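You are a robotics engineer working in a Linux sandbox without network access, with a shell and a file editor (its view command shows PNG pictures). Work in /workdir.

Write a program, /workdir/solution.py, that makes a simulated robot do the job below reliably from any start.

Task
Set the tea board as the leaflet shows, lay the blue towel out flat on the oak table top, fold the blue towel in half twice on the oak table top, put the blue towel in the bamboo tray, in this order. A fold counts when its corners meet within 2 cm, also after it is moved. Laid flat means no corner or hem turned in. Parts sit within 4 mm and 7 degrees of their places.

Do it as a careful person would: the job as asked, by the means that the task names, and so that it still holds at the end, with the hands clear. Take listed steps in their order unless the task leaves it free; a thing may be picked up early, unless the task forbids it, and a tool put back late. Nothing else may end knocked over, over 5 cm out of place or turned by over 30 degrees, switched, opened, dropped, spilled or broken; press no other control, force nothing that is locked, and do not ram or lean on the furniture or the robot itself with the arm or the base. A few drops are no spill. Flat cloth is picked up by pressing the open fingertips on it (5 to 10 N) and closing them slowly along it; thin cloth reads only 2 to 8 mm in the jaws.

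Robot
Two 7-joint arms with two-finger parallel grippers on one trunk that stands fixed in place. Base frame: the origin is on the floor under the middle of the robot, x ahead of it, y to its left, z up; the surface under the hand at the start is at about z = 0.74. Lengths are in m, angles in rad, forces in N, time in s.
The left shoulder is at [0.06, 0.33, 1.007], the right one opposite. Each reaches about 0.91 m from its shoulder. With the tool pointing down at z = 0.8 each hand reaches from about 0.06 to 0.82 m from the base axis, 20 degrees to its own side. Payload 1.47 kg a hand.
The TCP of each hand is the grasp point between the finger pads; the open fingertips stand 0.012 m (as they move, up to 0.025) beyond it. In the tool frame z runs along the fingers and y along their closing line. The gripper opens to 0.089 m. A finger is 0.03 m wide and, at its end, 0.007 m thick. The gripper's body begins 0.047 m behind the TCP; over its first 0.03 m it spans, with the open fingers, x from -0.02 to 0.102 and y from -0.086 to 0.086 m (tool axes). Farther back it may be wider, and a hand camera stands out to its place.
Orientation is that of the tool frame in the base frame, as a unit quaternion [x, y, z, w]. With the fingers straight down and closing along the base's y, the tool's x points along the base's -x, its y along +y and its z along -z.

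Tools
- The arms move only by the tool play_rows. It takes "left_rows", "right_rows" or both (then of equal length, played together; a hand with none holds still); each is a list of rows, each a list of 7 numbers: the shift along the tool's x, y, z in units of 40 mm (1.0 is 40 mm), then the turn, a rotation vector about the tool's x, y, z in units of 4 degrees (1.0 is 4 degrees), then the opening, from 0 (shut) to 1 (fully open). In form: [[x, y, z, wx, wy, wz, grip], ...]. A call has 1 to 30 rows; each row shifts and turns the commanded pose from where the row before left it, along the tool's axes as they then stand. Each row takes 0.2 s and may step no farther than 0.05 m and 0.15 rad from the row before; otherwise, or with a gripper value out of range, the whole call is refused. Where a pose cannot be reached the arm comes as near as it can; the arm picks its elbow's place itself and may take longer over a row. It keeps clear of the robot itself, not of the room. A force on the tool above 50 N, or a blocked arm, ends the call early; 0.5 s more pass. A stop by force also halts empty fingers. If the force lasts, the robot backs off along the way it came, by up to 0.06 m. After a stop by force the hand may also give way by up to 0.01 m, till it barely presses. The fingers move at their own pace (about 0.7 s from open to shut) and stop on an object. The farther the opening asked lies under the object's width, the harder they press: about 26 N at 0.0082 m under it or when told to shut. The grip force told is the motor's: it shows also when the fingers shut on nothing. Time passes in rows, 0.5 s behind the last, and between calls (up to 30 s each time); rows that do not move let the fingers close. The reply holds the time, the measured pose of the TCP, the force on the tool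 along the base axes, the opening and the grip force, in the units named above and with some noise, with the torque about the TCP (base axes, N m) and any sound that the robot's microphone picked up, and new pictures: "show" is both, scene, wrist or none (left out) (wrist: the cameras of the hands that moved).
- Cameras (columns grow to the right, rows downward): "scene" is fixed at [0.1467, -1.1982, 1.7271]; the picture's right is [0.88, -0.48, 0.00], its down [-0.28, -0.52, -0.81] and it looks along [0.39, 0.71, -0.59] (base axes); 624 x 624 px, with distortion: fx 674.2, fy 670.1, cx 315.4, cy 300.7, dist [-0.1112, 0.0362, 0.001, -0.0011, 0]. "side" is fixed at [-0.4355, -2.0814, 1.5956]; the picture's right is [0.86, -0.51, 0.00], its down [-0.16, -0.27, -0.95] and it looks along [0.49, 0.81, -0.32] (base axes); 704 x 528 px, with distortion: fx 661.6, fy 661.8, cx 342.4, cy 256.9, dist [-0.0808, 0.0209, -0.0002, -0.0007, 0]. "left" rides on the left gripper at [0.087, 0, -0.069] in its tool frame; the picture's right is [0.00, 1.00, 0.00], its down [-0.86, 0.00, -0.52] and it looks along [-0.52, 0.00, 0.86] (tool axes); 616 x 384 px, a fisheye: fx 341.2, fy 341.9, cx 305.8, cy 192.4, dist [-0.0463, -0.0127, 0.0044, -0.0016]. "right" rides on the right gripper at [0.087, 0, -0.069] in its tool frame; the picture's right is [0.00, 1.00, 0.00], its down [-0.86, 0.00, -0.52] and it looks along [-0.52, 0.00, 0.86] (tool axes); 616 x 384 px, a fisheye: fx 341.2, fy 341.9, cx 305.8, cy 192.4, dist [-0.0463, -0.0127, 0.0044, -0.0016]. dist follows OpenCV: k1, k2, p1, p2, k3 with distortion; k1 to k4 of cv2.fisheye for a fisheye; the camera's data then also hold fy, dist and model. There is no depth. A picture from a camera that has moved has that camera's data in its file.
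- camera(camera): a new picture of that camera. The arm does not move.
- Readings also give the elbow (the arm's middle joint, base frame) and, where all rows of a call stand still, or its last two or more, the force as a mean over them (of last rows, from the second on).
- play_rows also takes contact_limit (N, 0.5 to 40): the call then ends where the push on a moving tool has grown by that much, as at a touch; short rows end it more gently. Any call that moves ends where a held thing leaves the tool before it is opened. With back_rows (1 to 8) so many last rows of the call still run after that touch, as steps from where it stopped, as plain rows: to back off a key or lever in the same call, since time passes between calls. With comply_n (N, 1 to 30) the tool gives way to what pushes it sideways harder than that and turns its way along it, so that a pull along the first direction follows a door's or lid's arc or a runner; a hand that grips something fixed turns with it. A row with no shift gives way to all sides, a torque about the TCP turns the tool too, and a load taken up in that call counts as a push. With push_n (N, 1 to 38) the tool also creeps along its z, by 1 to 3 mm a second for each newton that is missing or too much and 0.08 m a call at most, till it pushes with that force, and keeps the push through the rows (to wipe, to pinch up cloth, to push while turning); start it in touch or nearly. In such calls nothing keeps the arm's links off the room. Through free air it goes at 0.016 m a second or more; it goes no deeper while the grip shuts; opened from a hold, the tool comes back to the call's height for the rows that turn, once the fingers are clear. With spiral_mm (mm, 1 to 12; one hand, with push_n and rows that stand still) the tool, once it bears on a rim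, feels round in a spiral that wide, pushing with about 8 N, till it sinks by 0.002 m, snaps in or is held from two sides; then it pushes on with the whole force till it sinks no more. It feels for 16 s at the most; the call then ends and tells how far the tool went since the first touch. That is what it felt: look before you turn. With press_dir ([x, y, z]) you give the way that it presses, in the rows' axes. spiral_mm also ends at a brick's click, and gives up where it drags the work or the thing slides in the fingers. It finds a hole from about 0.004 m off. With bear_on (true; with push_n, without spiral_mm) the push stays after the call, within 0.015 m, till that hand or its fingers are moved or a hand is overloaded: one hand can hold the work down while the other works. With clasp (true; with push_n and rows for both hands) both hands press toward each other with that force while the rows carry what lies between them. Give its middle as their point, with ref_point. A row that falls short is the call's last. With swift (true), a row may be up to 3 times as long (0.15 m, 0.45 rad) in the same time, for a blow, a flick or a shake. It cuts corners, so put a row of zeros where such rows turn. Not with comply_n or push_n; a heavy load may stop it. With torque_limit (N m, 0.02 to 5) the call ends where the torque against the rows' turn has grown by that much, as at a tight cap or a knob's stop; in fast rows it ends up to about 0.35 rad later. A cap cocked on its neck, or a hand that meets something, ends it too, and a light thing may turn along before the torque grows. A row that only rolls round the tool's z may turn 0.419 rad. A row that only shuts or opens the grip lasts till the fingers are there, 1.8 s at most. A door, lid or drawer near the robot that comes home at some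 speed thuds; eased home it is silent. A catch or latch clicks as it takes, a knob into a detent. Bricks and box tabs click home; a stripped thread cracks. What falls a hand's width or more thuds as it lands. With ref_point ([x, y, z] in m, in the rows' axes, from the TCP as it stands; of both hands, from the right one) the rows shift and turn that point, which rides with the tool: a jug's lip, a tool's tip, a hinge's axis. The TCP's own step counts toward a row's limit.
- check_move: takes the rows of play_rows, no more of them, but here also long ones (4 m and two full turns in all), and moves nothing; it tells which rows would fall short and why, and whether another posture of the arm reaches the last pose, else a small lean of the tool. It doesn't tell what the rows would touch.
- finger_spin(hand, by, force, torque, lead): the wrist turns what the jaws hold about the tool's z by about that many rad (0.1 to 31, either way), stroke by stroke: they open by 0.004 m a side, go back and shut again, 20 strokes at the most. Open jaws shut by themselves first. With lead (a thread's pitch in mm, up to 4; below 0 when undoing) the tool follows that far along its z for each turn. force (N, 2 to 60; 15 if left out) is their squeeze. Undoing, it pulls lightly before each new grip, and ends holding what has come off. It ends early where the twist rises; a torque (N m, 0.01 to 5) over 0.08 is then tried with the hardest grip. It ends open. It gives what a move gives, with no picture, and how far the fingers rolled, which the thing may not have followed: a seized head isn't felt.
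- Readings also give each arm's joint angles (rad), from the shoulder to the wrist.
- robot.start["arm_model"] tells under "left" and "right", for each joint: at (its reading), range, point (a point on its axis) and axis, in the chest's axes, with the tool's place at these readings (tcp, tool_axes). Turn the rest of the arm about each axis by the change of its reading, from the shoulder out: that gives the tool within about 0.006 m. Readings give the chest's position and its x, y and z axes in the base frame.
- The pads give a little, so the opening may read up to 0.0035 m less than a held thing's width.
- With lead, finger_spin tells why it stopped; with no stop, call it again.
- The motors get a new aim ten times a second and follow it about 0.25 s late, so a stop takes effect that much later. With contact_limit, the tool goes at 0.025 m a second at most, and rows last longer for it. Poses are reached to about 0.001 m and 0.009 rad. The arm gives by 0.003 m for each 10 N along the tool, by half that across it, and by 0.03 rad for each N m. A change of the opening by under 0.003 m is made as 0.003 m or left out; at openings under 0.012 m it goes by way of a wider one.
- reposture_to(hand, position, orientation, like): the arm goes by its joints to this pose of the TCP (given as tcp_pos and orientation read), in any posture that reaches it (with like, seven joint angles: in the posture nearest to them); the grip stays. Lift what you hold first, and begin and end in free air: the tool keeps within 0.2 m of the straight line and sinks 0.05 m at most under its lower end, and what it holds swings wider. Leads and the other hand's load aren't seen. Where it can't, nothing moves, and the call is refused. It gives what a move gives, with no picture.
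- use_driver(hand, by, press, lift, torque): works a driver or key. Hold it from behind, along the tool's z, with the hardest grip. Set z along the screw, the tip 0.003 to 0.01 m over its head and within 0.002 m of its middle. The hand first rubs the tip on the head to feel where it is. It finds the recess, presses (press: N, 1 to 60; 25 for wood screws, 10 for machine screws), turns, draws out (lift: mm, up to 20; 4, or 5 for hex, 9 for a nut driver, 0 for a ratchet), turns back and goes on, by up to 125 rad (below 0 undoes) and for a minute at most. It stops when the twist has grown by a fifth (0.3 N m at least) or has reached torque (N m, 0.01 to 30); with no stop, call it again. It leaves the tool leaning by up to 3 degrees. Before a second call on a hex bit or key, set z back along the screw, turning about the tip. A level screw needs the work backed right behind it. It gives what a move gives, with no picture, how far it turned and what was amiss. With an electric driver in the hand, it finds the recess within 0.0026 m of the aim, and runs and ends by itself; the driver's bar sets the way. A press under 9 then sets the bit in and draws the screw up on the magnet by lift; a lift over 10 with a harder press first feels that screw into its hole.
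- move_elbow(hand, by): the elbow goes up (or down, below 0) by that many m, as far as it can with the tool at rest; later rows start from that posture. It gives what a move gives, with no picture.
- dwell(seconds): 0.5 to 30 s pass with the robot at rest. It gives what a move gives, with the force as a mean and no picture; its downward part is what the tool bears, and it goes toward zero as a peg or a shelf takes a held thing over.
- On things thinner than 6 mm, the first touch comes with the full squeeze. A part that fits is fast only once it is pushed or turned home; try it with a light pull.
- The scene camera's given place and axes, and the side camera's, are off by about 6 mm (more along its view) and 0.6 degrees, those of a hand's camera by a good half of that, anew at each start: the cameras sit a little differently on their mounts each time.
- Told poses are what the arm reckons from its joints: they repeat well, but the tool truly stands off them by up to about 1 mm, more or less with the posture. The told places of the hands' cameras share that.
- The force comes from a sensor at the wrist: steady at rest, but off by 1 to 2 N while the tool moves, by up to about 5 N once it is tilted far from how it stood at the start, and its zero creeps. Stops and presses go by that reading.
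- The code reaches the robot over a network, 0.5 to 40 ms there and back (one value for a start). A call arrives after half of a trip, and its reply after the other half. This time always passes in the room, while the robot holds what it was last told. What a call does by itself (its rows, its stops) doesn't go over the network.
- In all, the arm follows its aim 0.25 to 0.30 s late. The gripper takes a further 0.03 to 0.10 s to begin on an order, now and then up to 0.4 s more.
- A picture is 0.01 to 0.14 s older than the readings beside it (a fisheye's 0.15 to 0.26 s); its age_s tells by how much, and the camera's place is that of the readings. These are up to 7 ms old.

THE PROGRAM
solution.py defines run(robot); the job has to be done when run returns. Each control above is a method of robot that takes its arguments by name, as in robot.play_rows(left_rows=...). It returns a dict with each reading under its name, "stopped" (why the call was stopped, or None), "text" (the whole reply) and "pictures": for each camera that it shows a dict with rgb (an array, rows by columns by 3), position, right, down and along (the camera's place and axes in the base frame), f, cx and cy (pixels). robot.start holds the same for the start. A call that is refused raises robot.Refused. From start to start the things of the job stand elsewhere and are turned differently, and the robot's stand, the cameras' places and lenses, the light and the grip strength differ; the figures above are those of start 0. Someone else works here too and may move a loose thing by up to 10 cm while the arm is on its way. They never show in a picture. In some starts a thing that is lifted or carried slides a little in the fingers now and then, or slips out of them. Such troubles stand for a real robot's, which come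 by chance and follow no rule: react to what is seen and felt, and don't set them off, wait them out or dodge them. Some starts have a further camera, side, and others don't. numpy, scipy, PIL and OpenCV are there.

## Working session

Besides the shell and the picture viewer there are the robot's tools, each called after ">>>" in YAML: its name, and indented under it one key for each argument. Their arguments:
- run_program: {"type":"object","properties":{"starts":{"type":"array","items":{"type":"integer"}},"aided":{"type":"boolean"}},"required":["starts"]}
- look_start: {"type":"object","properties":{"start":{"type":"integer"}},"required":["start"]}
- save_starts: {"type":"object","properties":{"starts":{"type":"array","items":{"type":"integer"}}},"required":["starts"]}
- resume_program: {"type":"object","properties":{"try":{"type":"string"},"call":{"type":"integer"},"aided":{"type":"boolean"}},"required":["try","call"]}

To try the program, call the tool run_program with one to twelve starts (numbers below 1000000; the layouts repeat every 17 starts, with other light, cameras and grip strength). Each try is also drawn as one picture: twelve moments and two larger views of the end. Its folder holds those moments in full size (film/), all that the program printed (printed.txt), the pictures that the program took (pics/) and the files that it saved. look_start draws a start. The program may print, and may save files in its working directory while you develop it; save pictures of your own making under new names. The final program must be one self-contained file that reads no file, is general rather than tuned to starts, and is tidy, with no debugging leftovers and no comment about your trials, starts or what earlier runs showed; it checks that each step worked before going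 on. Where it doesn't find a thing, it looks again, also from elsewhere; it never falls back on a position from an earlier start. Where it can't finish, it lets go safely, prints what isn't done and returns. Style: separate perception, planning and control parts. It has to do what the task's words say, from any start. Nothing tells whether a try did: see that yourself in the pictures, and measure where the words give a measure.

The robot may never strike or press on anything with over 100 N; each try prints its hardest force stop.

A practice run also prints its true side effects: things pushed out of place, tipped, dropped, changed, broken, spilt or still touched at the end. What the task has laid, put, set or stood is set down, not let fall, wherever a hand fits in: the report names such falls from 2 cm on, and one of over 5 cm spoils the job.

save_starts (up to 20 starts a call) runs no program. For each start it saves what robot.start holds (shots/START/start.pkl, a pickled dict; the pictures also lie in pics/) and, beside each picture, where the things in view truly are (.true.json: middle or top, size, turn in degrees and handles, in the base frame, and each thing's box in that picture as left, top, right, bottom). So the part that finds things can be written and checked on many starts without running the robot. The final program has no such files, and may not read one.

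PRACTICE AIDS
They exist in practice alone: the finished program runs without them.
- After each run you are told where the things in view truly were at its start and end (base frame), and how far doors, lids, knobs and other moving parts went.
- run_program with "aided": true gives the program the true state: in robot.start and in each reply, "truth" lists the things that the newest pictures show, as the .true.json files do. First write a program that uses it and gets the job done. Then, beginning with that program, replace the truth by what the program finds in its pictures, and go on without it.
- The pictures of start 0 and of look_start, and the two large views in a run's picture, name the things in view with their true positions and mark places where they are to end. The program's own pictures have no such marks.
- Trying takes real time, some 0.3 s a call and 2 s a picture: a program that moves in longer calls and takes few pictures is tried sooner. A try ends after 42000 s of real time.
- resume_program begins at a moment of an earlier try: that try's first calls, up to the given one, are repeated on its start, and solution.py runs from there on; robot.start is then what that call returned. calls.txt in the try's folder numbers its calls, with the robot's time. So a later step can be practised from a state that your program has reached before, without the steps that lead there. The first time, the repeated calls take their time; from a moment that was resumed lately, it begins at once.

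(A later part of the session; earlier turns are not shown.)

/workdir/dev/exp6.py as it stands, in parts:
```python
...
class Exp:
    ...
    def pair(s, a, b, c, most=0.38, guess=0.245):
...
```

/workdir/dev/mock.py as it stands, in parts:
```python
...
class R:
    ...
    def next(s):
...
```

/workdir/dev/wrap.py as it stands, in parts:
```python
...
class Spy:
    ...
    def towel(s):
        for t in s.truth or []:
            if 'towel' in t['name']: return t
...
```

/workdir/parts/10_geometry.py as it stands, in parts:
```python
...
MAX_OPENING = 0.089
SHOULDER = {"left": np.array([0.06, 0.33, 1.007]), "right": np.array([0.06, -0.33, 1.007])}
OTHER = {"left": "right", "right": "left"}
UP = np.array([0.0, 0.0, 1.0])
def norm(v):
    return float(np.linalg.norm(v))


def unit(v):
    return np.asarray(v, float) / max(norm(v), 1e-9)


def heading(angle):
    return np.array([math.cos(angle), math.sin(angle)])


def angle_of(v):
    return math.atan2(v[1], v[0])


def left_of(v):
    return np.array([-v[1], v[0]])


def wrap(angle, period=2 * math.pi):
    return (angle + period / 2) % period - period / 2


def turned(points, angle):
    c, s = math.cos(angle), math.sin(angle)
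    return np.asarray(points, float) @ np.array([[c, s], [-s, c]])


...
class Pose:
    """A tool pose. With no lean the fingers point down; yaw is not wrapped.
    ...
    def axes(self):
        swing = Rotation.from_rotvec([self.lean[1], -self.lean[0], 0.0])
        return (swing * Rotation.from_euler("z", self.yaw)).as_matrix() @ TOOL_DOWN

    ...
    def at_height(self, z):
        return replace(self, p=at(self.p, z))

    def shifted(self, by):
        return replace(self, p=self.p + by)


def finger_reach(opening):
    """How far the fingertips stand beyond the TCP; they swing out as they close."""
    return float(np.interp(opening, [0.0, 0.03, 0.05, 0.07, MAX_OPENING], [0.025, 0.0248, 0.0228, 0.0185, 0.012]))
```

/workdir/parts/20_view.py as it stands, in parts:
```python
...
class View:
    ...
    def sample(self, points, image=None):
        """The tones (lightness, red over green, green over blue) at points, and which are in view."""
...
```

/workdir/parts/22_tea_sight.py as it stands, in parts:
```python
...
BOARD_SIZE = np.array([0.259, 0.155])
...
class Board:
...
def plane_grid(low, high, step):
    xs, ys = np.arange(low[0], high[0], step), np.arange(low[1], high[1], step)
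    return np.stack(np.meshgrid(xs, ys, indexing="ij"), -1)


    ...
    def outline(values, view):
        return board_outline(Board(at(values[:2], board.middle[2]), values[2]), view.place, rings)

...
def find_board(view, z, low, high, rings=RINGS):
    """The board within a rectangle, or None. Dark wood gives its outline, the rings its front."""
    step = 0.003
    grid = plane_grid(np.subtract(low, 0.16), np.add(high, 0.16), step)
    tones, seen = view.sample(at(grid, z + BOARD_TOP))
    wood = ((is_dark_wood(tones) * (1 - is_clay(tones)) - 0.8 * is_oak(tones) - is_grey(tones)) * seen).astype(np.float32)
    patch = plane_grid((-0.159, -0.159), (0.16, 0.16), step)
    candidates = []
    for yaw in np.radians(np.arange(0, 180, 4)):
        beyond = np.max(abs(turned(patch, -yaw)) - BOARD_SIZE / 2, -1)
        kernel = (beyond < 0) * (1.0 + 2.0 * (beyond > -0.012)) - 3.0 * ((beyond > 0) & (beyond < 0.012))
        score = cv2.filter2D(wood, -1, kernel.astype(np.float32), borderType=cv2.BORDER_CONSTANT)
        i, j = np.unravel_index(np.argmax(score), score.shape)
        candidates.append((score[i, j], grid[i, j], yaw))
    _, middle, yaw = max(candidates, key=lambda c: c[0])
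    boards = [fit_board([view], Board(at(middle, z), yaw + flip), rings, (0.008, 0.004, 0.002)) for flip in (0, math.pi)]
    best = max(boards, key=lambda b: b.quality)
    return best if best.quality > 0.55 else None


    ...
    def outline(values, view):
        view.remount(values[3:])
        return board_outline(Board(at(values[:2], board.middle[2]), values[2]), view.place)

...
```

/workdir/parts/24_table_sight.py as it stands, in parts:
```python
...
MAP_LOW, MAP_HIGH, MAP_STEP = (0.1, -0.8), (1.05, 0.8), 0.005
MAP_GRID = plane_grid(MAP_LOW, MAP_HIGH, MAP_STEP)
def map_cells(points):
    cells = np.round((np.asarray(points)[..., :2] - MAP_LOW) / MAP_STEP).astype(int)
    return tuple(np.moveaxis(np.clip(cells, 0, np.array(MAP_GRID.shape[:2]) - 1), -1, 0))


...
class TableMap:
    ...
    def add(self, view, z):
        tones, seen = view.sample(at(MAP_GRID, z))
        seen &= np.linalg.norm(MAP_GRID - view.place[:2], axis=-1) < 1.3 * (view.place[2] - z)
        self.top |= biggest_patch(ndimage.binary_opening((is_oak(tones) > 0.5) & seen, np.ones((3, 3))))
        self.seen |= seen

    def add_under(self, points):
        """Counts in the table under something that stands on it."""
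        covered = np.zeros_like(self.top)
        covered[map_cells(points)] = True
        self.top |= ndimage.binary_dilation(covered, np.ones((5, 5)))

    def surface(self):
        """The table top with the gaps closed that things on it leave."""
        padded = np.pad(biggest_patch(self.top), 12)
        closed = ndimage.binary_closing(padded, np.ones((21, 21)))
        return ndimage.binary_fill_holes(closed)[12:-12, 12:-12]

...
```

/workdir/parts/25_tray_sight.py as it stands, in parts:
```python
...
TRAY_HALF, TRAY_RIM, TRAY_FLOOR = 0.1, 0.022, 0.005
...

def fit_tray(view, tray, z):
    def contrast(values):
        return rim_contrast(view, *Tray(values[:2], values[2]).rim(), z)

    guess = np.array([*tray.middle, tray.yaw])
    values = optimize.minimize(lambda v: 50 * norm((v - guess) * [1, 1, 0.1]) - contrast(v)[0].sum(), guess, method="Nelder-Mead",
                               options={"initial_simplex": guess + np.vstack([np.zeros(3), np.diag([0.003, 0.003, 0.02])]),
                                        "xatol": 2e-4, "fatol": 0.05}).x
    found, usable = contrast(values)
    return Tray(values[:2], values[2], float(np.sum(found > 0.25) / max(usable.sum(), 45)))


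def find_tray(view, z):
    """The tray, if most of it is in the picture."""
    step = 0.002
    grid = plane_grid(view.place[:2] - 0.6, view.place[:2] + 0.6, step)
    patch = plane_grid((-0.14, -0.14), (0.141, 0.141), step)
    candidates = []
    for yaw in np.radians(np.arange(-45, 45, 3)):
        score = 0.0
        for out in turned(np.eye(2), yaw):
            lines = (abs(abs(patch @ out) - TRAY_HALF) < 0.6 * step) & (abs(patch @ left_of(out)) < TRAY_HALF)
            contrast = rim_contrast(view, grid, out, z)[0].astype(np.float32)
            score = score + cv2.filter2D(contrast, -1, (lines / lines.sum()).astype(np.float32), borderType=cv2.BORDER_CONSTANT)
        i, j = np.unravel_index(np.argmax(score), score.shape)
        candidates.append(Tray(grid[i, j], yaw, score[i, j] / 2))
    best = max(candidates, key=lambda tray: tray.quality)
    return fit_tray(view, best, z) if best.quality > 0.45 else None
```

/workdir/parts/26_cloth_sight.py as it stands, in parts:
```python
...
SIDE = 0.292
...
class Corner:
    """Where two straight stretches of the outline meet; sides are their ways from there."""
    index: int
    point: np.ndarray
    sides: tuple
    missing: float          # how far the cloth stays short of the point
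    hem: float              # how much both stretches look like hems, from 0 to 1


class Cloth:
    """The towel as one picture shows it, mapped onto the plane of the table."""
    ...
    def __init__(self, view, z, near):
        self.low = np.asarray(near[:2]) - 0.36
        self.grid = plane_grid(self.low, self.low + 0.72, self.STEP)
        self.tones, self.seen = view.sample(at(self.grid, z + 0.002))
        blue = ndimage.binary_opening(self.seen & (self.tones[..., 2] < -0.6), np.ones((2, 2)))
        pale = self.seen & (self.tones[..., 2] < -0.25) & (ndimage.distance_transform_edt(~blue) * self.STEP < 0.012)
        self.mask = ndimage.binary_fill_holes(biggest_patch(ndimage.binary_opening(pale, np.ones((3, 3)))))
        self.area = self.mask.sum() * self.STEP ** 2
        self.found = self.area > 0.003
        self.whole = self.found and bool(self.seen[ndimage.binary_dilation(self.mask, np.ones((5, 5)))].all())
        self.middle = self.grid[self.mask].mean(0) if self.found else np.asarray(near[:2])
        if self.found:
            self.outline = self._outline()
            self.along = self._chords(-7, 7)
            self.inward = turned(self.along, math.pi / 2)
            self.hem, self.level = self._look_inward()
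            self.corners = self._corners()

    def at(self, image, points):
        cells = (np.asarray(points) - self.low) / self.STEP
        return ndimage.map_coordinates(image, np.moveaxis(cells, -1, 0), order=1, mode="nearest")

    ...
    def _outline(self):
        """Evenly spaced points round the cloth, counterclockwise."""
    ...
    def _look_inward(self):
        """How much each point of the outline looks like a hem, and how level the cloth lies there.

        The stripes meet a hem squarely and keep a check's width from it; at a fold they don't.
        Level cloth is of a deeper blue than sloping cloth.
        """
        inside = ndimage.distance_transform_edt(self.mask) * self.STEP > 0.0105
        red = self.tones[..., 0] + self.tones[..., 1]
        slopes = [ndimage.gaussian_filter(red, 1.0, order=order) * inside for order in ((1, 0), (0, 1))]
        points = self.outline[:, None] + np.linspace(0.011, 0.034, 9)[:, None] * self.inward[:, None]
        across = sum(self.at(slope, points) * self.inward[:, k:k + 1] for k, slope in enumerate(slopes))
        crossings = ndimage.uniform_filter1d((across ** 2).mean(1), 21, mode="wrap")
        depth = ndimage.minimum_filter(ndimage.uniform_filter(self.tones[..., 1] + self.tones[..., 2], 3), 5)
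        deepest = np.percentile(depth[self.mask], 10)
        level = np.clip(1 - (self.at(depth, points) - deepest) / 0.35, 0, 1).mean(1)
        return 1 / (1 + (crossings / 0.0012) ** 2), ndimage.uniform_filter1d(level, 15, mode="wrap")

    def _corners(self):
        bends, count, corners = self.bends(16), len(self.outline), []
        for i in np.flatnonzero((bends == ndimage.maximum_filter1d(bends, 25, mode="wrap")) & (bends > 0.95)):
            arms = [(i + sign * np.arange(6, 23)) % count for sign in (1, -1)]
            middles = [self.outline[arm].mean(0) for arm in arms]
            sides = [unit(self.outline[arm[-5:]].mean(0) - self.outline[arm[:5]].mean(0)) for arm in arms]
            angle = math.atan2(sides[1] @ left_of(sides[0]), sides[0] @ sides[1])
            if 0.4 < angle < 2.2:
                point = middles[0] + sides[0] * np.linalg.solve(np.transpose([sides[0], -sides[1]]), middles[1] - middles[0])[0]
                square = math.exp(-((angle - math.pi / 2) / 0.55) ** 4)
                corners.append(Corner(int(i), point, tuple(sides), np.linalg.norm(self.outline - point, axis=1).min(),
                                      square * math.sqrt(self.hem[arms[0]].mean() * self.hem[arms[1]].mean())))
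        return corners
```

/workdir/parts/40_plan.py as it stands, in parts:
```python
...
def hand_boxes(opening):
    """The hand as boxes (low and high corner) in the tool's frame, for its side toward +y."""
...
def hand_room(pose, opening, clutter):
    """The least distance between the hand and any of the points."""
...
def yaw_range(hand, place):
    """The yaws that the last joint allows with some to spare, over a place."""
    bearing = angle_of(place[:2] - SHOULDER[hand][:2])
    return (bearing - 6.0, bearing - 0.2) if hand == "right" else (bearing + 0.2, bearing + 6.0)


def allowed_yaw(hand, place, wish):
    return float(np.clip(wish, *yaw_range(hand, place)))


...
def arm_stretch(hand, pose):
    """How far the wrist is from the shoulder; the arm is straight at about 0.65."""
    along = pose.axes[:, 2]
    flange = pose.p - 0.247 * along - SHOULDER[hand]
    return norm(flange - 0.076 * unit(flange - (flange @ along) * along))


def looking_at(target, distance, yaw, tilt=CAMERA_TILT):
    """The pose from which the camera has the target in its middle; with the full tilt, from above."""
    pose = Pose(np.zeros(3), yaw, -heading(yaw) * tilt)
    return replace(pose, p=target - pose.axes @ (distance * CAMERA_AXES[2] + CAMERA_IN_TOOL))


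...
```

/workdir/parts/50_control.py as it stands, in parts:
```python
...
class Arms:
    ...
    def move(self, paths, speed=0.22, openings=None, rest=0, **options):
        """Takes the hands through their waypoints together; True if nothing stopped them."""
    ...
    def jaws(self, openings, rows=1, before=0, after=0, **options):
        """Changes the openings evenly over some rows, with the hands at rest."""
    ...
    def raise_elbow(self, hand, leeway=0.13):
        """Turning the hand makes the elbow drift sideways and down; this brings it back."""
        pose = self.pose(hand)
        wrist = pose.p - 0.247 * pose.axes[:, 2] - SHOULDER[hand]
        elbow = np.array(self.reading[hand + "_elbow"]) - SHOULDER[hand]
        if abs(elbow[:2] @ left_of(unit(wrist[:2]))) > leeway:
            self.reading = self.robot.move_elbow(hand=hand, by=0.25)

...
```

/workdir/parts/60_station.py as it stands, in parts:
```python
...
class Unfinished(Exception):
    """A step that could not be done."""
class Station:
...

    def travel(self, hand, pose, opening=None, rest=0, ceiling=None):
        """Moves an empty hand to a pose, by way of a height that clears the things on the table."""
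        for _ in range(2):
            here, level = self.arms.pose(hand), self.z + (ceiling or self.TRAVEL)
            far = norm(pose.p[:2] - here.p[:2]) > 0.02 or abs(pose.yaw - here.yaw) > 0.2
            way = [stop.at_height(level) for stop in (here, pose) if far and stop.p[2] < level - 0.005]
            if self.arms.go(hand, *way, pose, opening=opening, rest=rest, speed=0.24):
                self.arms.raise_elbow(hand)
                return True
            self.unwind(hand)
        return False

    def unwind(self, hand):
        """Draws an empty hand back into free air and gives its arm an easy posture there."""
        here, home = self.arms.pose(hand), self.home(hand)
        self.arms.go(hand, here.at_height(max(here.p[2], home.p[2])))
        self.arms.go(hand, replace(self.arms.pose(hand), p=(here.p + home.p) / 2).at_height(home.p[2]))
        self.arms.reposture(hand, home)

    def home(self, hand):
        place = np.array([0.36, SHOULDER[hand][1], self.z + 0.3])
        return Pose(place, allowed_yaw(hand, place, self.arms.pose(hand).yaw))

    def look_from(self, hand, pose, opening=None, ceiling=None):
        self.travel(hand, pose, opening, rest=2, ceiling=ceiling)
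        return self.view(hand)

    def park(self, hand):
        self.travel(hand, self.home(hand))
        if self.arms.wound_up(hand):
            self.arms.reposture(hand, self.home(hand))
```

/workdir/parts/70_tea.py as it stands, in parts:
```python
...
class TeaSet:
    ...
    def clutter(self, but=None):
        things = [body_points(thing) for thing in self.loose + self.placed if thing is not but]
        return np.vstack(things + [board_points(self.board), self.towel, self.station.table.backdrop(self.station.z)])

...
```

```bash
cd /workdir; python3 - <<'E'
import re
p='parts/25_tray_sight.py'; s=open(p).read()
s=s.replace('''    step = 0.002
    grid = plane_grid(view.place[:2] - 0.6, view.place[:2] + 0.6, step)
    patch = plane_grid((-0.14, -0.14), (0.141, 0.141), step)''','''    step = 0.003
    grid = plane_grid(view.place[:2] - 0.55, view.place[:2] + 0.55, step)
    patch = plane_grid((-0.141, -0.141), (0.142, 0.142), step)''').replace("np.arange(-45, 45, 3)","np.arange(-45, 45, 3.75)")
s=s.replace('''    best = max(candidates, key=lambda tray: tray.quality)
    return fit_tray(view, best, z) if best.quality > 0.45 else None''','''    best = fit_tray(view, max(candidates, key=lambda tray: tray.quality), z, 85)
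    return best if best.quality > 0.75 else None''').replace("def fit_tray(view, tray, z):\n",'def fit_tray(view, tray, z, least=30):\n    """Measures a tray near where it was; its quality is the share of the rim in view that fits."""\n').replace("max(usable.sum(), 45)","max(usable.sum(), least)")
open(p,'w').write(s)

p='parts/26_cloth_sight.py'; s=open(p).read()
a=s.index('    def _corners(self):')
s=s[:a]+'''    def _corners(self):
        bends, count, corners = self.bends(16), len(self.outline), []
        for i in np.flatnonzero((bends == ndimage.maximum_filter1d(bends, 25, mode="wrap")) & (bends > 0.95)):
            arms = [self.outline[(i + sign * np.arange(6, 23)) % count] for sign in (1, -1)]
            sides = np.array([unit(arm[-5:].mean(0) - arm[:5].mean(0)) for arm in arms])
            angle = math.atan2(sides[1] @ left_of(sides[0]), sides[0] @ sides[1])
            if 0.4 < angle < 2.2:
                first, second = arms[0].mean(0), arms[1].mean(0)
                point = first + sides[0] * np.linalg.solve(sides.T, second - first)[0]
                missing = np.linalg.norm(self.outline - point, axis=1).min()
                corners.append(Corner(int(i), point, sides, missing, self._chance(point, sides, angle, missing)))
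        return corners

    def _chance(self, point, sides, angle, missing):
        """The towel's own corners are square and sharp, stick far out, and are plain blue up to
        the first stripe."""
        patch = point + plane_grid((0, 0), (0.057, 0.057), 0.002) @ sides
        red = self.at(self.red, patch)
        stripe = max(line[21:28].max() - line[6:17].max() for line in (red[:, 5:17].mean(1), red[5:17].mean(0)))
        pattern = np.hypot(*(self.at(slope, patch[5:16, 5:16]) for slope in self.slopes)).mean()
        out = norm(point - self.middle) / np.linalg.norm(self.outline - self.middle, axis=1).max()
        odds = (2.3 * stripe - 1.3 * math.log(pattern + 0.005) - 190 * missing - 2.1 * abs(angle - math.pi / 2)
                + 3.9 * out - 6.8)
        return 1 / (1 + math.exp(-odds))

    def box(self):
        """The corners of the smallest rectangle round the cloth, counterclockwise."""
        box = cv2.boxPoints(cv2.minAreaRect((self.outline * 1000).astype(np.float32))).astype(float) / 1000
        return box if (box[2] - box[1]) @ left_of(box[1] - box[0]) > 0 else box[::-1]

    def four_corners(self):
        """The corners that lie at those of the box, or None if one is missing."""
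        found = [min(self.corners, key=lambda corner: norm(corner.point - place), default=None) for place in self.box()]
        fits = all(corner and norm(corner.point - place) < 0.03 for corner, place in zip(found, self.box()))
        return found if fits else None

    def is_flat(self):
        corners = self.four_corners()
        if not (self.whole and corners) or self.area < 0.95 * SIDE ** 2:
            return False
        points = np.array([corner.point for corner in corners])
        sides = np.linalg.norm(points - np.roll(points, 1, 0), axis=1)
        return sides.min() > SIDE - 0.014 and max(corner.missing for corner in corners) < 0.0055

    def moved(self, view, place, z):
        """How far the outline near a place lies from where a closer view shows it."""
        near = np.linalg.norm(self.outline - place, axis=1) < 0.045
        offsets = np.arange(-0.03, 0.0301, 0.001)
        tones, seen = view.sample(at(self.outline[near, None] + offsets[:, None] * self.inward[near, None], z + 0.002))
        cloth = tones[..., 2] < -0.25
        wrong = np.sum((cloth != (offsets > 0)) & seen & (abs(offsets) < 0.021), 1) * 0.001
        return float(np.percentile(wrong, 60)) if near.any() else 0.0
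'''
s=s.replace('''    sides: tuple
    missing: float          # how far the cloth stays short of the point
    hem: float              # how much both stretches look like hems, from 0 to 1''','''    sides: np.ndarray
    missing: float          # how far the cloth stays short of the point
    chance: float           # that it is one of the towel's own four''')
s=s.replace('''        inside = ndimage.distance_transform_edt(self.mask) * self.STEP > 0.0105
        red = self.tones[..., 0] + self.tones[..., 1]
        slopes = [ndimage.gaussian_filter(red, 1.0, order=order) * inside for order in ((1, 0), (0, 1))]
''','').replace("enumerate(slopes)","enumerate(self.slopes)")
s=s.replace('''        if self.found:
            self.outline = self._outline()
''','''        if self.found:
            self.red = self.tones[..., 0] + self.tones[..., 1]
            inside = ndimage.distance_transform_edt(self.mask) * self.STEP > 0.0095
            self.slopes = [ndimage.gaussian_filter(self.red, 1.0, order=order) * inside for order in ((1, 0), (0, 1))]
            self.outline = self._outline()
''').replace("crossings / 0.0012","crossings / 0.002")
open(p,'w').write(s)
E
cat > parts/44_cloth_plan.py <<'E'

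# ---------------------------------------------------------------- planning: handling the towel

TIP = finger_reach(0.0)
EASY_STRETCH, FULL_STRETCH = 0.6, 0.635


@dataclass
class Hold:
    """A pinch on the towel's edge: one fingertip lands on bare table, the other depth inside.
    The hand leans a little, so that the one on the table bears too."""
    point: np.ndarray
    inward: float
    depth: float = 0.036
    tilt: float = 0.03

    @property
    def opening(self):
        return self.depth + 0.012

    def pose(self, yaw, z):
        middle = self.point + heading(self.inward) * (self.depth - self.opening / 2)
        pose = Pose(at(middle, z), yaw, heading(self.inward) * self.tilt)
        return pose.shifted(-finger_reach(self.opening) * pose.axes[:, 2])


@dataclass
class Lay:
    """A place for cloth of some length, and the way along which the hands drag it there."""
    middle: np.ndarray
    way: float
    length: float
    merit: float = 0.0

    SLIDE = 0.07

    def track(self):
        """The way of the fingertips, or of the point between them, with heights over the table."""
        last = self.length / 2 - 0.028
        first = last - self.length - self.SLIDE + 0.028
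        stops = ((first, self.length + 0.005), (first + 0.05, self.length - 0.035), (last - 0.035, 0.035), (last, 0.014))
        return np.array([at(self.middle + ahead * heading(self.way), height) for ahead, height in stops])

    def across(self):
        """From the right hand to the left one."""
        side = left_of(heading(self.way))
        return side if side[1] > 0 else -side


@dataclass
class Grasp:
    """Holds for one hand or both, the yaws to take them at, and how far the hands turn afterward."""
    holds: dict
    yaws: dict
    turn: float
    merit: float


class Surroundings:
    """The bare table that the towel may lie on, and the things that the hands must keep clear of."""

    def __init__(self, surface, board, tray, clutter, z):
        self.z = z
        rim, outs = tray.rim(41)
        self.clutter = np.vstack([clutter] + [at(rim + side * 0.003 * outs, z + TRAY_RIM) for side in (-1, 1)])
        on_board = np.all(abs(turned(MAP_GRID - board.middle[:2], -board.yaw)) < BOARD_SIZE / 2, -1)
        free = surface & ~on_board & (tray.beyond(MAP_GRID) > 0.003)
        self.room = (ndimage.distance_transform_edt(free) - ndimage.distance_transform_edt(~free) - 0.5) * MAP_STEP

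    def room_at(self, points):
        """How far points are from anything but bare table."""
        return self.room[map_cells(points)]


def fingertips_at(hand, place, yaw, lean=(0.0, 0.0)):
    """The pose with the shut fingertips at a place, leaning outward if the arm needs that."""
    outward = unit(place[:2] - SHOULDER[hand][:2])
    for angle in np.arange(0.0, 1.2, 0.05):
        pose = Pose(place, yaw, np.asarray(lean) + outward * angle)
        pose = pose.shifted(-TIP * pose.axes[:, 2])
        if arm_stretch(hand, pose) < EASY_STRETCH + 0.03 * (place[2] < 0.8):
            break
    return pose


def hand_points(pose, opening):
    """Points all over a hand, as clutter for the other one."""
    shares = np.array(list(itertools.product((0, 0.5, 1), (0, 1), (0, 0.5, 1))))
    local = np.vstack([low + shares * (high - low) for low, high in hand_boxes(opening)])
    return pose.p + np.vstack([local, local * [1, -1, 1]]) @ pose.axes.T


def arms_apart(places):
    """How far the right arm stays to the right of the left hand, and the left arm to the left of the right one."""
    gaps = []
    for hand, side in (("right", 1), ("left", -1)):
        arm, other = places[hand] - SHOULDER[hand][:2], places[OTHER[hand]] - SHOULDER[hand][:2]
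        beyond = other @ unit(arm) > norm(arm)
        gaps.append(norm(other - arm) if beyond else side * other @ left_of(unit(arm)))
    return min(gaps)


def plan_lay(around, hands, length, ways):
    """The best place to lay a cloth that hangs from the hands, dragging it along one of the ways."""
    half, along = length / 2, np.linspace(0, 1, 7)[:, None]
    edge = np.array([[half, 0], [half, SIDE / 2], [-half, SIDE / 2], [-half, 0]] if len(hands) == 2 else
                    [[half, 0], [half, 0.03], [-0.3 * half, 0.11], [-half, 0.02]])
    shape = np.vstack([a + along * (b - a) for a, b in zip(edge, edge[1:])])
    shape = np.vstack([shape, shape * [1, -1], shape * [1, 0]])
    slid = shape[shape[:, 0] < -0.9 * half] - [Lay.SLIDE, 0.0]
    middles = MAP_GRID[::2][around.room[::2] > 0.09]
    lays = []
    for way in ways if len(middles) else ():
        room = np.hstack([around.room_at(middles[:, None] + turned(shape, way)),
                          around.room_at(middles[:, None] + turned(slid, way)) + 0.045])
        merit = -10 * np.mean(np.maximum(0.05 - room, 0) ** 2, 1) / 0.05 - 4 * np.maximum(0.008 - room.min(1), 0)
        lay = Lay(np.zeros(2), way, length)
        for hand in SHOULDER:
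            side = (SIDE / 2 if hand == "left" else -SIDE / 2) * lay.across() * (len(hands) == 2)
            for stop, limit in ((lay.track()[0], 0.66 - 0.5 * (length - SIDE)), (lay.track()[-1], 0.67)):
                reach = np.linalg.norm(middles + stop[:2] + side - SHOULDER[hand][:2], axis=1)
                merit -= (hand in hands) * np.maximum(reach - limit, 0.22 - reach).clip(0) + 0.01 * reach
        best = int(np.argmax(merit))
        lays.append(Lay(middles[best], way, length, merit[best] - 0.02 * abs(math.sin(way)) * (len(hands) == 2)))
    return max(lays, key=lambda lay: lay.merit, default=None)


def plan_grasp(holds, turn, ends, around, yaws_now, lean=(0.0, 0.0)):
    """The best yaws for holds, such that the hands still fit when they have turned by turn and
    stand with the lean at the places ends. The merit is the least room; None if there is none."""
    def options(hand):
        hold = holds[hand]
        (low, high), (low_after, high_after) = yaw_range(hand, hold.point), yaw_range(hand, ends[hand])
        found = []
        for yaw in wrap(hold.inward + math.pi / 2, math.pi) + math.pi * np.arange(-3, 4):
            if low <= yaw <= high and low_after <= yaw + turn <= high_after:
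                first, last = hold.pose(yaw, around.z), fingertips_at(hand, ends[hand], yaw + turn, lean)
                room = min(3 * hand_room(first, hold.opening, around.clutter) - 0.009,
                           3 * hand_room(last, 0.035, around.clutter) - 0.009, FULL_STRETCH - arm_stretch(hand, first))
                found.append((first, last, room))
        return found

    best = None
    for choice in itertools.product(*map(options, holds)):
        room = min(0.03, *(room for _, _, room in choice))
        if len(choice) == 2:
            opening = max(hold.opening for hold in holds.values())
            room = min(room, *(hand_room(choice[0][k], opening, hand_points(choice[1][k], opening)) - 0.012 for k in (0, 1)))
        yaws = {hand: first.yaw for hand, (first, _, _) in zip(holds, choice)}
        merit = room - 0.0005 * sum(abs(yaws[hand] - yaws_now[hand]) for hand in holds)
        if room > 0 and (best is None or merit > best.merit):
            best = Grasp(holds, yaws, turn, merit)
    return best


# ---------------------------------------------------------------- planning: spreading the towel

def hold_at(cloth, index, depth):
    index %= len(cloth.outline)
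    return Hold(cloth.outline[index], angle_of(cloth.inward[index]), depth)


def corner_holds(cloth, corner, side, depth):
    """Holds on one side of a corner (0 is the counterclockwise one), each with its worth."""
    for inset, worth in ((0.018, 1.0), (0.032, 0.8)):
        place = corner.point + (inset + 0.8 * corner.missing) * corner.sides[side]
        point = cloth.outline[np.argmin(np.linalg.norm(cloth.outline - place, axis=1))]
        yield Hold(point, angle_of(corner.sides[side]) + (math.pi / 2, -math.pi / 2)[side], depth), worth


def hold_pairs(cloth, depth):
    """Pairs of holds as (worth, hold, hold, whether both are at corners). Hung from the two ends
    of a hem the towel comes flat; from a corner and another place it shows that corner's neighbour."""
    def is_direct(first, last):
        way = cloth.stretch(first, last)
        return len(way) * cloth.PACE < 1.15 * norm(cloth.outline[way[0]] - cloth.outline[way[-1]]) + 0.02

    straight = np.exp(-(ndimage.maximum_filter1d(abs(cloth.bends(7)), 11, mode="wrap") / 0.7) ** 2)
    for a, b in itertools.permutations(cloth.corners, 2):
        apart, direct = norm(a.point - b.point), is_direct(a.index, b.index)
        if 0.14 < apart < SIDE + 0.02:
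            worth = a.chance * b.chance * (1.0 if direct else 0.55) * min(1.0, 0.2 + 3 * apart)
            for (first, x), (second, y) in itertools.product(corner_holds(cloth, a, 0, depth), corner_holds(cloth, b, 1, depth)):
                yield worth * x * y, first, second, direct and apart > SIDE - 0.04
    for corner, side in itertools.product(cloth.corners, (0, 1)):
        for index in range(0, len(cloth.outline), 6):
            ends = (corner.index, index) if side == 0 else (index, corner.index)
            way, apart = cloth.stretch(*ends), norm(cloth.outline[index] - corner.point)
            if 0.14 < apart < SIDE and len(way) < 0.55 * len(cloth.outline):
                on_hem = cloth.hem[way].mean() * cloth.hem[index] * is_direct(*ends)
                worth = (corner.chance * straight[index] * (0.08 + 0.14 * cloth.level[index] + 1.5 * apart * on_hem)
                         * min(1.0, 0.3 / (len(way) * cloth.PACE)))
                for first, x in corner_holds(cloth, corner, side, depth):
                    yield worth * x, first, hold_at(cloth, index, depth), False


def plan_two_hand_spread(cloth, around, yaws_now, depth):
    """A grasp and a lay that drags the cloth after the hands without turning it over; or None."""
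    lays, best, best_worth = {}, None, 0.02
    for worth, a, b, whole_hem in sorted(hold_pairs(cloth, depth), key=lambda pair: -pair[0])[:150]:
        for right, left in ((a, b), (b, a)):
            across = left.point - right.point
            if worth <= best_worth or unit(across)[1] < -0.35 or arms_apart({"left": left.point, "right": right.point}) < 0.13:
                continue
            way = 0.0 if (cloth.middle - right.point) @ left_of(across) > 0 else math.pi
            if (way, whole_hem) not in lays:
                lays[way, whole_hem] = plan_lay(around, list(SHOULDER), SIDE if whole_hem else SIDE + 0.04,
                                                way + np.radians(np.arange(-20, 21, 5)))
            lay = lays[way, whole_hem]
            if lay is None:
                continue
            half = at(lay.across() * (SIDE / 2 - 0.02), 0.0)
            ends = {"right": lay.track()[-1] + around.z * UP - half, "left": lay.track()[-1] + around.z * UP + half}
            turn = wrap(angle_of(lay.across()) - angle_of(across))
            grasp = plan_grasp({"right": right, "left": left}, turn, ends, around, yaws_now)
            if grasp and worth * (0.85 + 5 * grasp.merit) * (1 - 0.1 * abs(turn)) > best_worth:
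                best, best_worth = (grasp, lay), worth * (0.85 + 5 * grasp.merit) * (1 - 0.1 * abs(turn))
    return best


def plan_one_hand_spread(cloth, around, yaws_now, depth):
    """Like plan_two_hand_spread, for one hand: hung from one tip, all of the cloth comes loose."""
    holds = [(worth * (0.2 + corner.chance + max(0.0, corner.sides[0] @ corner.sides[1])), hold)
             for corner in cloth.corners for side in (0, 1) for hold, worth in corner_holds(cloth, corner, side, depth)]
    holds += [(0.1 * cloth.level[index], hold_at(cloth, index, depth)) for index in range(0, len(cloth.outline), 12)]
    lays = {hand: plan_lay(around, [hand], 1.3 * SIDE, np.radians(np.arange(0, 360, 15))) for hand in SHOULDER}
    for _, hold in sorted(holds, key=lambda entry: -entry[0]):
        plans = []
        for hand, lay in ((hand, lay) for hand, lay in lays.items() if lay):
            turn = wrap(lay.way - angle_of(hold.point - cloth.middle))
            for choice in (turn, turn - math.copysign(2 * math.pi, turn)):
                grasp = plan_grasp({hand: hold}, choice, {hand: lay.track()[-1] + around.z * UP}, around, yaws_now)
                plans += [(grasp, lay)] if grasp else []
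        if plans:
            return max(plans, key=lambda plan: plan[0].merit + plan[1].merit - 0.003 * abs(plan[0].turn))
    return None


# ---------------------------------------------------------------- planning: folding and stowing

@dataclass
class Fold:
    """A grasp on one edge, and where the fingertips bring it; they end leaning back over the cloth."""
    grasp: Grasp
    ends: dict
    way: np.ndarray
    lean: float

    ARCH = ((0.03, 0.03), (0.2, 0.075), (0.42, 0.105), (0.58, 0.1), (0.85, 0.048))

    def track(self, hand, start, z):
        """The fingertips' places and leans."""
        end = self.ends[hand]
        stops = [at(start[:2] + share * (end - start)[:2], z + height) for share, height in self.ARCH] + [end]
        return stops, [-self.way * self.lean * min(1.0, 1.2 * share) for share, _ in self.ARCH + ((1.0, 0.0),)]


def plan_fold(corners, shares, around, yaws_now, depth, short, lean, height):
    """The best way to lay one edge of a rectangle of cloth on the opposite one, so that a long
    side is halved. The holds are at shares of the edge's length; None if no edge can be taken."""
    folds = []
    for i in range(4):
        a, b, c, d = np.roll(corners, -i, 0)
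        way = unit(c + d - a - b)
        if norm(c + d - a - b) / 2 < 0.8 * SIDE:
            continue
        pairs = [(Hold(a + t * (b - a), angle_of(left_of(b - a)), depth), at(d + t * (c - d) - short * way, around.z + height))
                 for t in shares]
        for hands in itertools.permutations(SHOULDER, len(pairs)):
            holds, ends = (dict(zip(hands, column)) for column in zip(*pairs))
            if len(hands) == 2 and min(arms_apart({hand: hold.point for hand, hold in holds.items()}),
                                       arms_apart({hand: end[:2] for hand, end in ends.items()})) < 0.15:
                continue
            beyond = {hand: end + at(0.04 * way, 0.005) for hand, end in ends.items()}
            grasp = plan_grasp(holds, 0.0, beyond, around, yaws_now, -way * lean)
            if grasp:
                kept = min(-fingertips_at(hand, end, 0.0, -way * lean).lean @ way for hand, end in beyond.items())
                grasp.merit += 0.1 * (kept - lean) - 0.003 * way @ [1.0, 1.0]
                folds.append(Fold(grasp, ends, way, lean))
    return max(folds, key=lambda fold: fold.grasp.merit, default=None)


def plan_stow(corners, spine, tray, around, yaws_now, depth):
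    """A grasp on the folded towel's spine, the edge that faces the way spine, and the fingertips'
    way from there into the tray; None if there is none."""
    middle, edges = corners.mean(0), (corners + np.roll(corners, 1, 0)) / 2
    point = max(edges, key=lambda edge: edge @ spine)
    hold, half = Hold(point, angle_of(middle - point), depth, 0.06), norm(point - middle)
    plans = []
    for hand, way in itertools.product(SHOULDER, tray.yaw + np.arange(4) * math.pi / 2):
        stops = ((-half - 0.02, 2 * half + 0.035), (-half + 0.02, 2 * half - 0.01), (half - 0.05, 0.045), (half - 0.022, 0.026))
        track = [at(tray.middle + ahead * heading(way), around.z + up) for ahead, up in stops]
        grasp = plan_grasp({hand: hold}, wrap(way + math.pi - hold.inward), {hand: track[-1]}, around, yaws_now)
        if grasp and max(norm((stop - SHOULDER[hand])[:2]) for stop in track) < 0.66:
            lift = [at(point + 0.3 * (middle - point), around.z + 0.045), at(middle, track[0][2])]
            plans.append((grasp, lift + track))
    return max(plans, key=lambda plan: 0.2 * plan[0].merit - 0.01 * abs(plan[0].turn), default=None)
E
python3 - <<'E'
p='/workdir/parts/60_station.py'; s=open(p).read()
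a=s.index('    def travel(self'); b=s.index('    def unwind(self')
s=s[:a]+'''    def travel(self, poses, openings=None, rest=0, ceiling=None):
        """Moves empty hands to poses, by way of a height that clears the things on the table."""
        level = self.z + (ceiling or self.TRAVEL)
        for _ in range(2):
            starts = {hand: self.arms.pose(hand) for hand in poses}
            far = any(norm((pose.p - starts[hand].p)[:2]) > 0.02 or abs(pose.yaw - starts[hand].yaw) > 0.2
                      for hand, pose in poses.items())
            stops = [stop for stop in (starts, poses) if far and min(pose.p[2] for pose in stop.values()) < level - 0.005]
            ways = {hand: [stop[hand].at_height(max(level, stop[hand].p[2])) for stop in stops] + [pose]
                    for hand, pose in poses.items()}
            if self.arms.move(ways, speed=0.24, openings=openings, rest=rest):
                for hand in poses:
                    self.arms.raise_elbow(hand)
                return True
            for hand in poses:
                self.unwind(hand)
        return False

'''+s[b:]
s=s.replace("self.travel(hand, pose, opening, rest=2, ceiling=ceiling)","self.travel({hand: pose}, None if opening is None else {hand: opening}, rest=2, ceiling=ceiling)")
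s=s.replace("self.travel(hand, self.home(hand))","self.travel({hand: self.home(hand)})")
open(p,'w').write(s)
E
cat > parts/75_cloth_hands.py <<'E'

# ---------------------------------------------------------------- control: hands on the towel

class ClothHands:
    """Pinches the towel with one hand or two, moves it by the fingertips and lets go of it."""

    EMPTY = 0.0007          # jaws that close to less than this hold nothing
    FIRM = 0.0013           # and to less than this, too little

    def __init__(self, station):
        self.station, self.arms = station, station.arms
        self.hands = []

    def tips(self, hand):
        pose = self.arms.pose(hand)
        return pose.p + TIP * pose.axes[:, 2]

    def yaws(self):
        return {hand: self.arms.pose(hand).yaw for hand in SHOULDER}

    def holding(self):
        return [hand for hand in self.hands if self.arms.opening(hand) > self.EMPTY]

    def approach(self, grasp):
        """Brings the hands over their holds; a hand that has none gets out of the way."""
        poses = {hand: hold.pose(grasp.yaws[hand], self.station.z).shifted(0.07 * UP) for hand, hold in grasp.holds.items()}
        openings = {hand: hold.opening for hand, hold in grasp.holds.items()}
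        if len(poses) == 1:
            other = OTHER[next(iter(poses))]
            return self.station.travel({**poses, other: self.station.home(other)}, openings, rest=1, ceiling=0.15)
        across = poses["left"].p - poses["right"].p
        more = unit(across) * max(0.0, 0.26 - norm(across)) / 2 + 0.055 * UP
        wide = {"left": poses["left"].shifted(more), "right": poses["right"].shifted(more * [-1, -1, 1])}
        return self.station.travel(wide, openings, ceiling=0.15) and \
            self.arms.move({hand: [pose] for hand, pose in poses.items()}, speed=0.15, rest=1)

    def pinch(self, grasp):
        """Presses the open fingertips down and shuts them slowly; True if every hand has cloth."""
        self.hands = list(grasp.holds)
        poses = {hand: hold.pose(grasp.yaws[hand], self.station.z) for hand, hold in grasp.holds.items()}
        if not self.arms.move({hand: [pose.shifted(0.028 * UP)] for hand, pose in poses.items()}, speed=0.12):
            return False
        self.arms.move({hand: [pose.shifted(0.005 * UP)] for hand, pose in poses.items()}, speed=0.025, contact_limit=8)
        if any(self.arms.pose(hand).p[2] > pose.p[2] + 0.016 for hand, pose in poses.items()):
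            return False
        self.arms.jaws(dict.fromkeys(poses, 0.0), rows=7, before=3, after=1, push_n=7)
        return all(self.FIRM < self.arms.opening(hand) and self.tips(hand)[2] < self.station.z + 0.016 for hand in poses)

    def carry(self, ways, turns=None, leans=None, speed=0.2, **options):
        """Takes the fingertips along ways; turns and leans, if given, are the hands' at each stop.
        True if all hands still hold the cloth then."""
        paths = {hand: [fingertips_at(hand, place, self.arms.pose(hand).yaw + (turns[i] if turns else 0.0),
                                      leans[i] if leans else (0, 0)) for i, place in enumerate(way)]
                 for hand, way in ways.items()}
        return self.arms.move(paths, speed=speed, **options) and self.holding() == self.hands

    def middle(self):
        return np.mean([self.tips(hand) for hand in self.hands], axis=0)

    def carry_middle(self, way, turns=None, slack=0.0, **options):
        """Like carry, for the point between the hands; they turn round it."""
        offsets = {hand: (self.tips(hand) - self.middle())[:2] for hand in self.hands}
        return self.carry({hand: [place + at(turned(offset - slack / 2 * unit(offset), turns[i] if turns else 0.0), 0.0)
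                                  for i, place in enumerate(way)] for hand, offset in offsets.items()}, turns, **options)

    def stretch(self, most):
        """Draws the hands apart until the cloth is taut."""
        left, right = self.tips("left"), self.tips("right")
        more = (most - norm(left - right)) / 2 * unit(left - right) * [1, 1, 0]
        if norm(left - right) < most - 0.004:
            self.carry({"left": [left + more], "right": [right - more]}, speed=0.014, contact_limit=2.5)

    def let_go(self, away=(0.0, 0.0), opening=0.046):
        """Opens the jaws, draws them along the table by away, and lifts them."""
        self.arms.jaws(dict.fromkeys(self.hands, opening), rows=2)
        poses = {hand: self.arms.pose(hand) for hand in self.hands}
        self.arms.move({hand: [pose.shifted(at(away, 0.005)), pose.shifted(at(away, 0.06))] for hand, pose in poses.items()},
                       speed=0.12)
        self.hands = []
E
cat > parts/80_towel.py <<'E'

# ---------------------------------------------------------------- the job: the towel

class Towel:
    """Spreads the towel, folds it twice and lays it in the tray. The right hand does the looking."""

    LOOKOUTS = ((0.42, 0.16), (0.4, -0.2), (0.3, 0.2), (0.55, 0.1), (0.45, -0.45))
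    SPREADS = 14

    def __init__(self, station, tea):
        self.station, self.arms, self.tea, self.z = station, station.arms, tea, station.z
        self.hands = ClothHands(station)
        self.tray = self.around = None
        self.place = tea.towel[:, :2].mean(0) if len(tea.towel) else np.array(self.LOOKOUTS[0])
        self.misses = 0

    # -- looking

    def view_of(self, place):
        """A picture from high over a place, with the left hand out of it."""
        bearing = angle_of(place - SHOULDER["right"][:2])
        reach = min(norm(place - SHOULDER["right"][:2]) - 0.07, 0.6)
        pose = looking_at(at(SHOULDER["right"][:2] + reach * heading(bearing), self.z), 0.45, bearing - math.pi, 0.6)
        aside = np.array([0.36, np.clip(place[1] + 0.36, 0.45, 0.65), self.z + 0.28])
        self.station.travel({"right": pose, "left": Pose(aside, allowed_yaw("left", aside, self.arms.pose("left").yaw))},
                            {"right": MAX_OPENING}, rest=2, ceiling=0.15)
        view = self.station.view("right")
        self.station.table.add(view, self.z)
        return view

    def find_tray(self):
        for place in ([] if self.tray is None else [self.tray.middle]) + [np.array(place) for place in self.LOOKOUTS]:
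            found = find_tray(self.view_of(place), self.z)
            if found:
                self.tray = found
                return
        raise Unfinished("the tray was not found")

    def look(self):
        """The towel as it lies now; the tray and the free room are brought up to date as well."""
        for place in [None, None] + [np.array(place) for lookout in self.LOOKOUTS for place in (lookout, None) if place]:
            view = self.view_of(self.place if place is None else place)
            cloth = Cloth(view, self.z, self.place if place is None else place)
            if cloth.found:
                self.place = cloth.middle
            if cloth.whole:
                break
        if not cloth.found:
            raise Unfinished("the towel was not found")
        if self.tray is None or fit_tray(view, self.tray, self.z).quality < 0.6:
            self.tray = find_tray(view, self.z) or self.tray
        if self.tray is None:
            self.find_tray()
        self.station.table.add_under(cloth.grid[cloth.mask][::5])
        self.tea.towel = np.zeros((0, 3))
        self.around = Surroundings(self.station.table.surface(), self.tea.board, self.tray, self.tea.clutter(), self.z)
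        return cloth

    # -- handling

    def depth(self):
        """A pinch that has missed is tried again a little deeper."""
        return 0.036 + 0.007 * (self.misses % 3)

    def take(self, grasp, cloth, leeway):
        """Pinches the towel, unless it no longer lies within leeway of where it was seen."""
        if self.hands.approach(grasp) and all(cloth.moved(self.station.view(hand), hold.point, self.z) < leeway
                                              for hand, hold in grasp.holds.items()):
            if self.hands.pinch(grasp):
                self.misses = 0
                return True
            self.hands.let_go()
        self.misses += 1
        return False

    def spread(self):
        """Hangs the towel from what can be taken of it and lays it down again, until it is flat."""
        best, stalled = 0.0, 0
        for _ in range(self.SPREADS):
            cloth = self.look()
            if cloth.is_flat():
                return cloth
            if not self.misses:
                stalled = 0 if cloth.area > best + 0.004 or cloth.area > 0.8 * SIDE ** 2 else stalled + 1
                best = max(best, cloth.area)
            planners = (plan_two_hand_spread, plan_one_hand_spread)
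            if stalled >= 2 or self.misses >= 3:
                planners, best, stalled = planners[::-1], 0.0, 0
            plan = next(filter(None, (planner(cloth, self.around, self.hands.yaws(), self.depth()) for planner in planners)), None)
            if plan is None:
                raise Unfinished("the towel lies where it cannot be taken")
            if self.take(plan[0], cloth, 0.018):
                self.hang_and_lay(*plan)
        raise Unfinished("the towel did not come flat")

    def hang_and_lay(self, grasp, lay):
        hands, track = self.hands, lay.track() + self.z * UP
        start, high = hands.middle(), at(lay.middle, track[0][2])
        rise = [start + 0.04 * UP, at((2 * start + high) / 3, self.z + 0.2), high]
        onward = [high + share * (track[0] - high) for share in (0.25, 0.5, 0.75, 1.0)]
        hanging = hands.carry_middle(rise + onward, [0, 0, 0] + [share * grasp.turn for share in (0.25, 0.5, 0.75, 1.0)],
                                     slack=0.004, rest=1)
        if hanging and len(hands.hands) == 2:
            hands.stretch(SIDE - 0.02)
        if hands.holding():
            hands.hands = hands.holding()
            hands.carry_middle(track, slack=0.006, rest=1)
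        hands.let_go(self.LAY_WIPE * heading(lay.way))
        self.place = lay.middle

    LAY_WIPE = 0.02
    SHORT, LEAN, HEIGHT, WIPE, OPEN = 0.025, 0.5, 0.02, 0.05, 0.035

    def fold(self, cloth, corners, shares):
        """Lays one edge on the opposite one; returns the way that it went, or None if it was not taken."""
        fold = plan_fold(corners, shares, self.around, self.hands.yaws(), self.depth(), self.SHORT, self.LEAN, self.HEIGHT)
        if fold is None:
            raise Unfinished("there is no room to fold the towel")
        if not self.take(fold.grasp, cloth, 0.008):
            return None
        tracks = {hand: fold.track(hand, self.hands.tips(hand), self.z) for hand in self.hands.hands}
        self.hands.carry({hand: stops for hand, (stops, _) in tracks.items()}, leans=next(iter(tracks.values()))[1], speed=0.12, rest=1)
        self.hands.let_go(self.WIPE * fold.way, self.OPEN)
        return fold.way

    def stow(self, cloth, spine):
        plan = plan_stow(cloth.box(), spine, self.tray, self.around, self.hands.yaws(), self.depth() + 0.004)
        if plan is None:
            raise Unfinished("the folded towel cannot be brought to the tray")
        grasp, track = plan
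        if not self.take(grasp, cloth, 0.01):
            return False
        self.hands.carry_middle(track[:3], [0, 0, grasp.turn], speed=0.12, rest=2)
        self.hands.carry_middle(track[3:], speed=0.1, rest=1)
        self.hands.let_go(opening=0.04)
        self.place = self.tray.middle
        return True
E
cat build.sh; grep -n "travel(" parts/*.py
```

```text
#!/bin/bash
# usage: build.sh dev/expN.py
cd /workdir && cat parts/*.py dev/wrap.py "$@" > solution.py && python3 -c "import ast;ast.parse(open('solution.py').read())" && wc -l solution.py
parts/60_station.py:24:    def travel(self, poses, openings=None, rest=0, ceiling=None):
parts/60_station.py:54:        self.travel({hand: pose}, None if opening is None else {hand: opening}, rest=2, ceiling=ceiling)
parts/60_station.py:58:        self.travel({hand: self.home(hand)})
parts/75_cloth_hands.py:30:            return self.station.travel({**poses, other: self.station.home(other)}, openings, rest=1, ceiling=0.15)
parts/75_cloth_hands.py:34:        return self.station.travel(wide, openings, ceiling=0.15) and \
parts/80_towel.py:25:        self.station.travel({"right": pose, "left": Pose(aside, allowed_yaw("left", aside, self.arms.pose("left").yaw))},
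```

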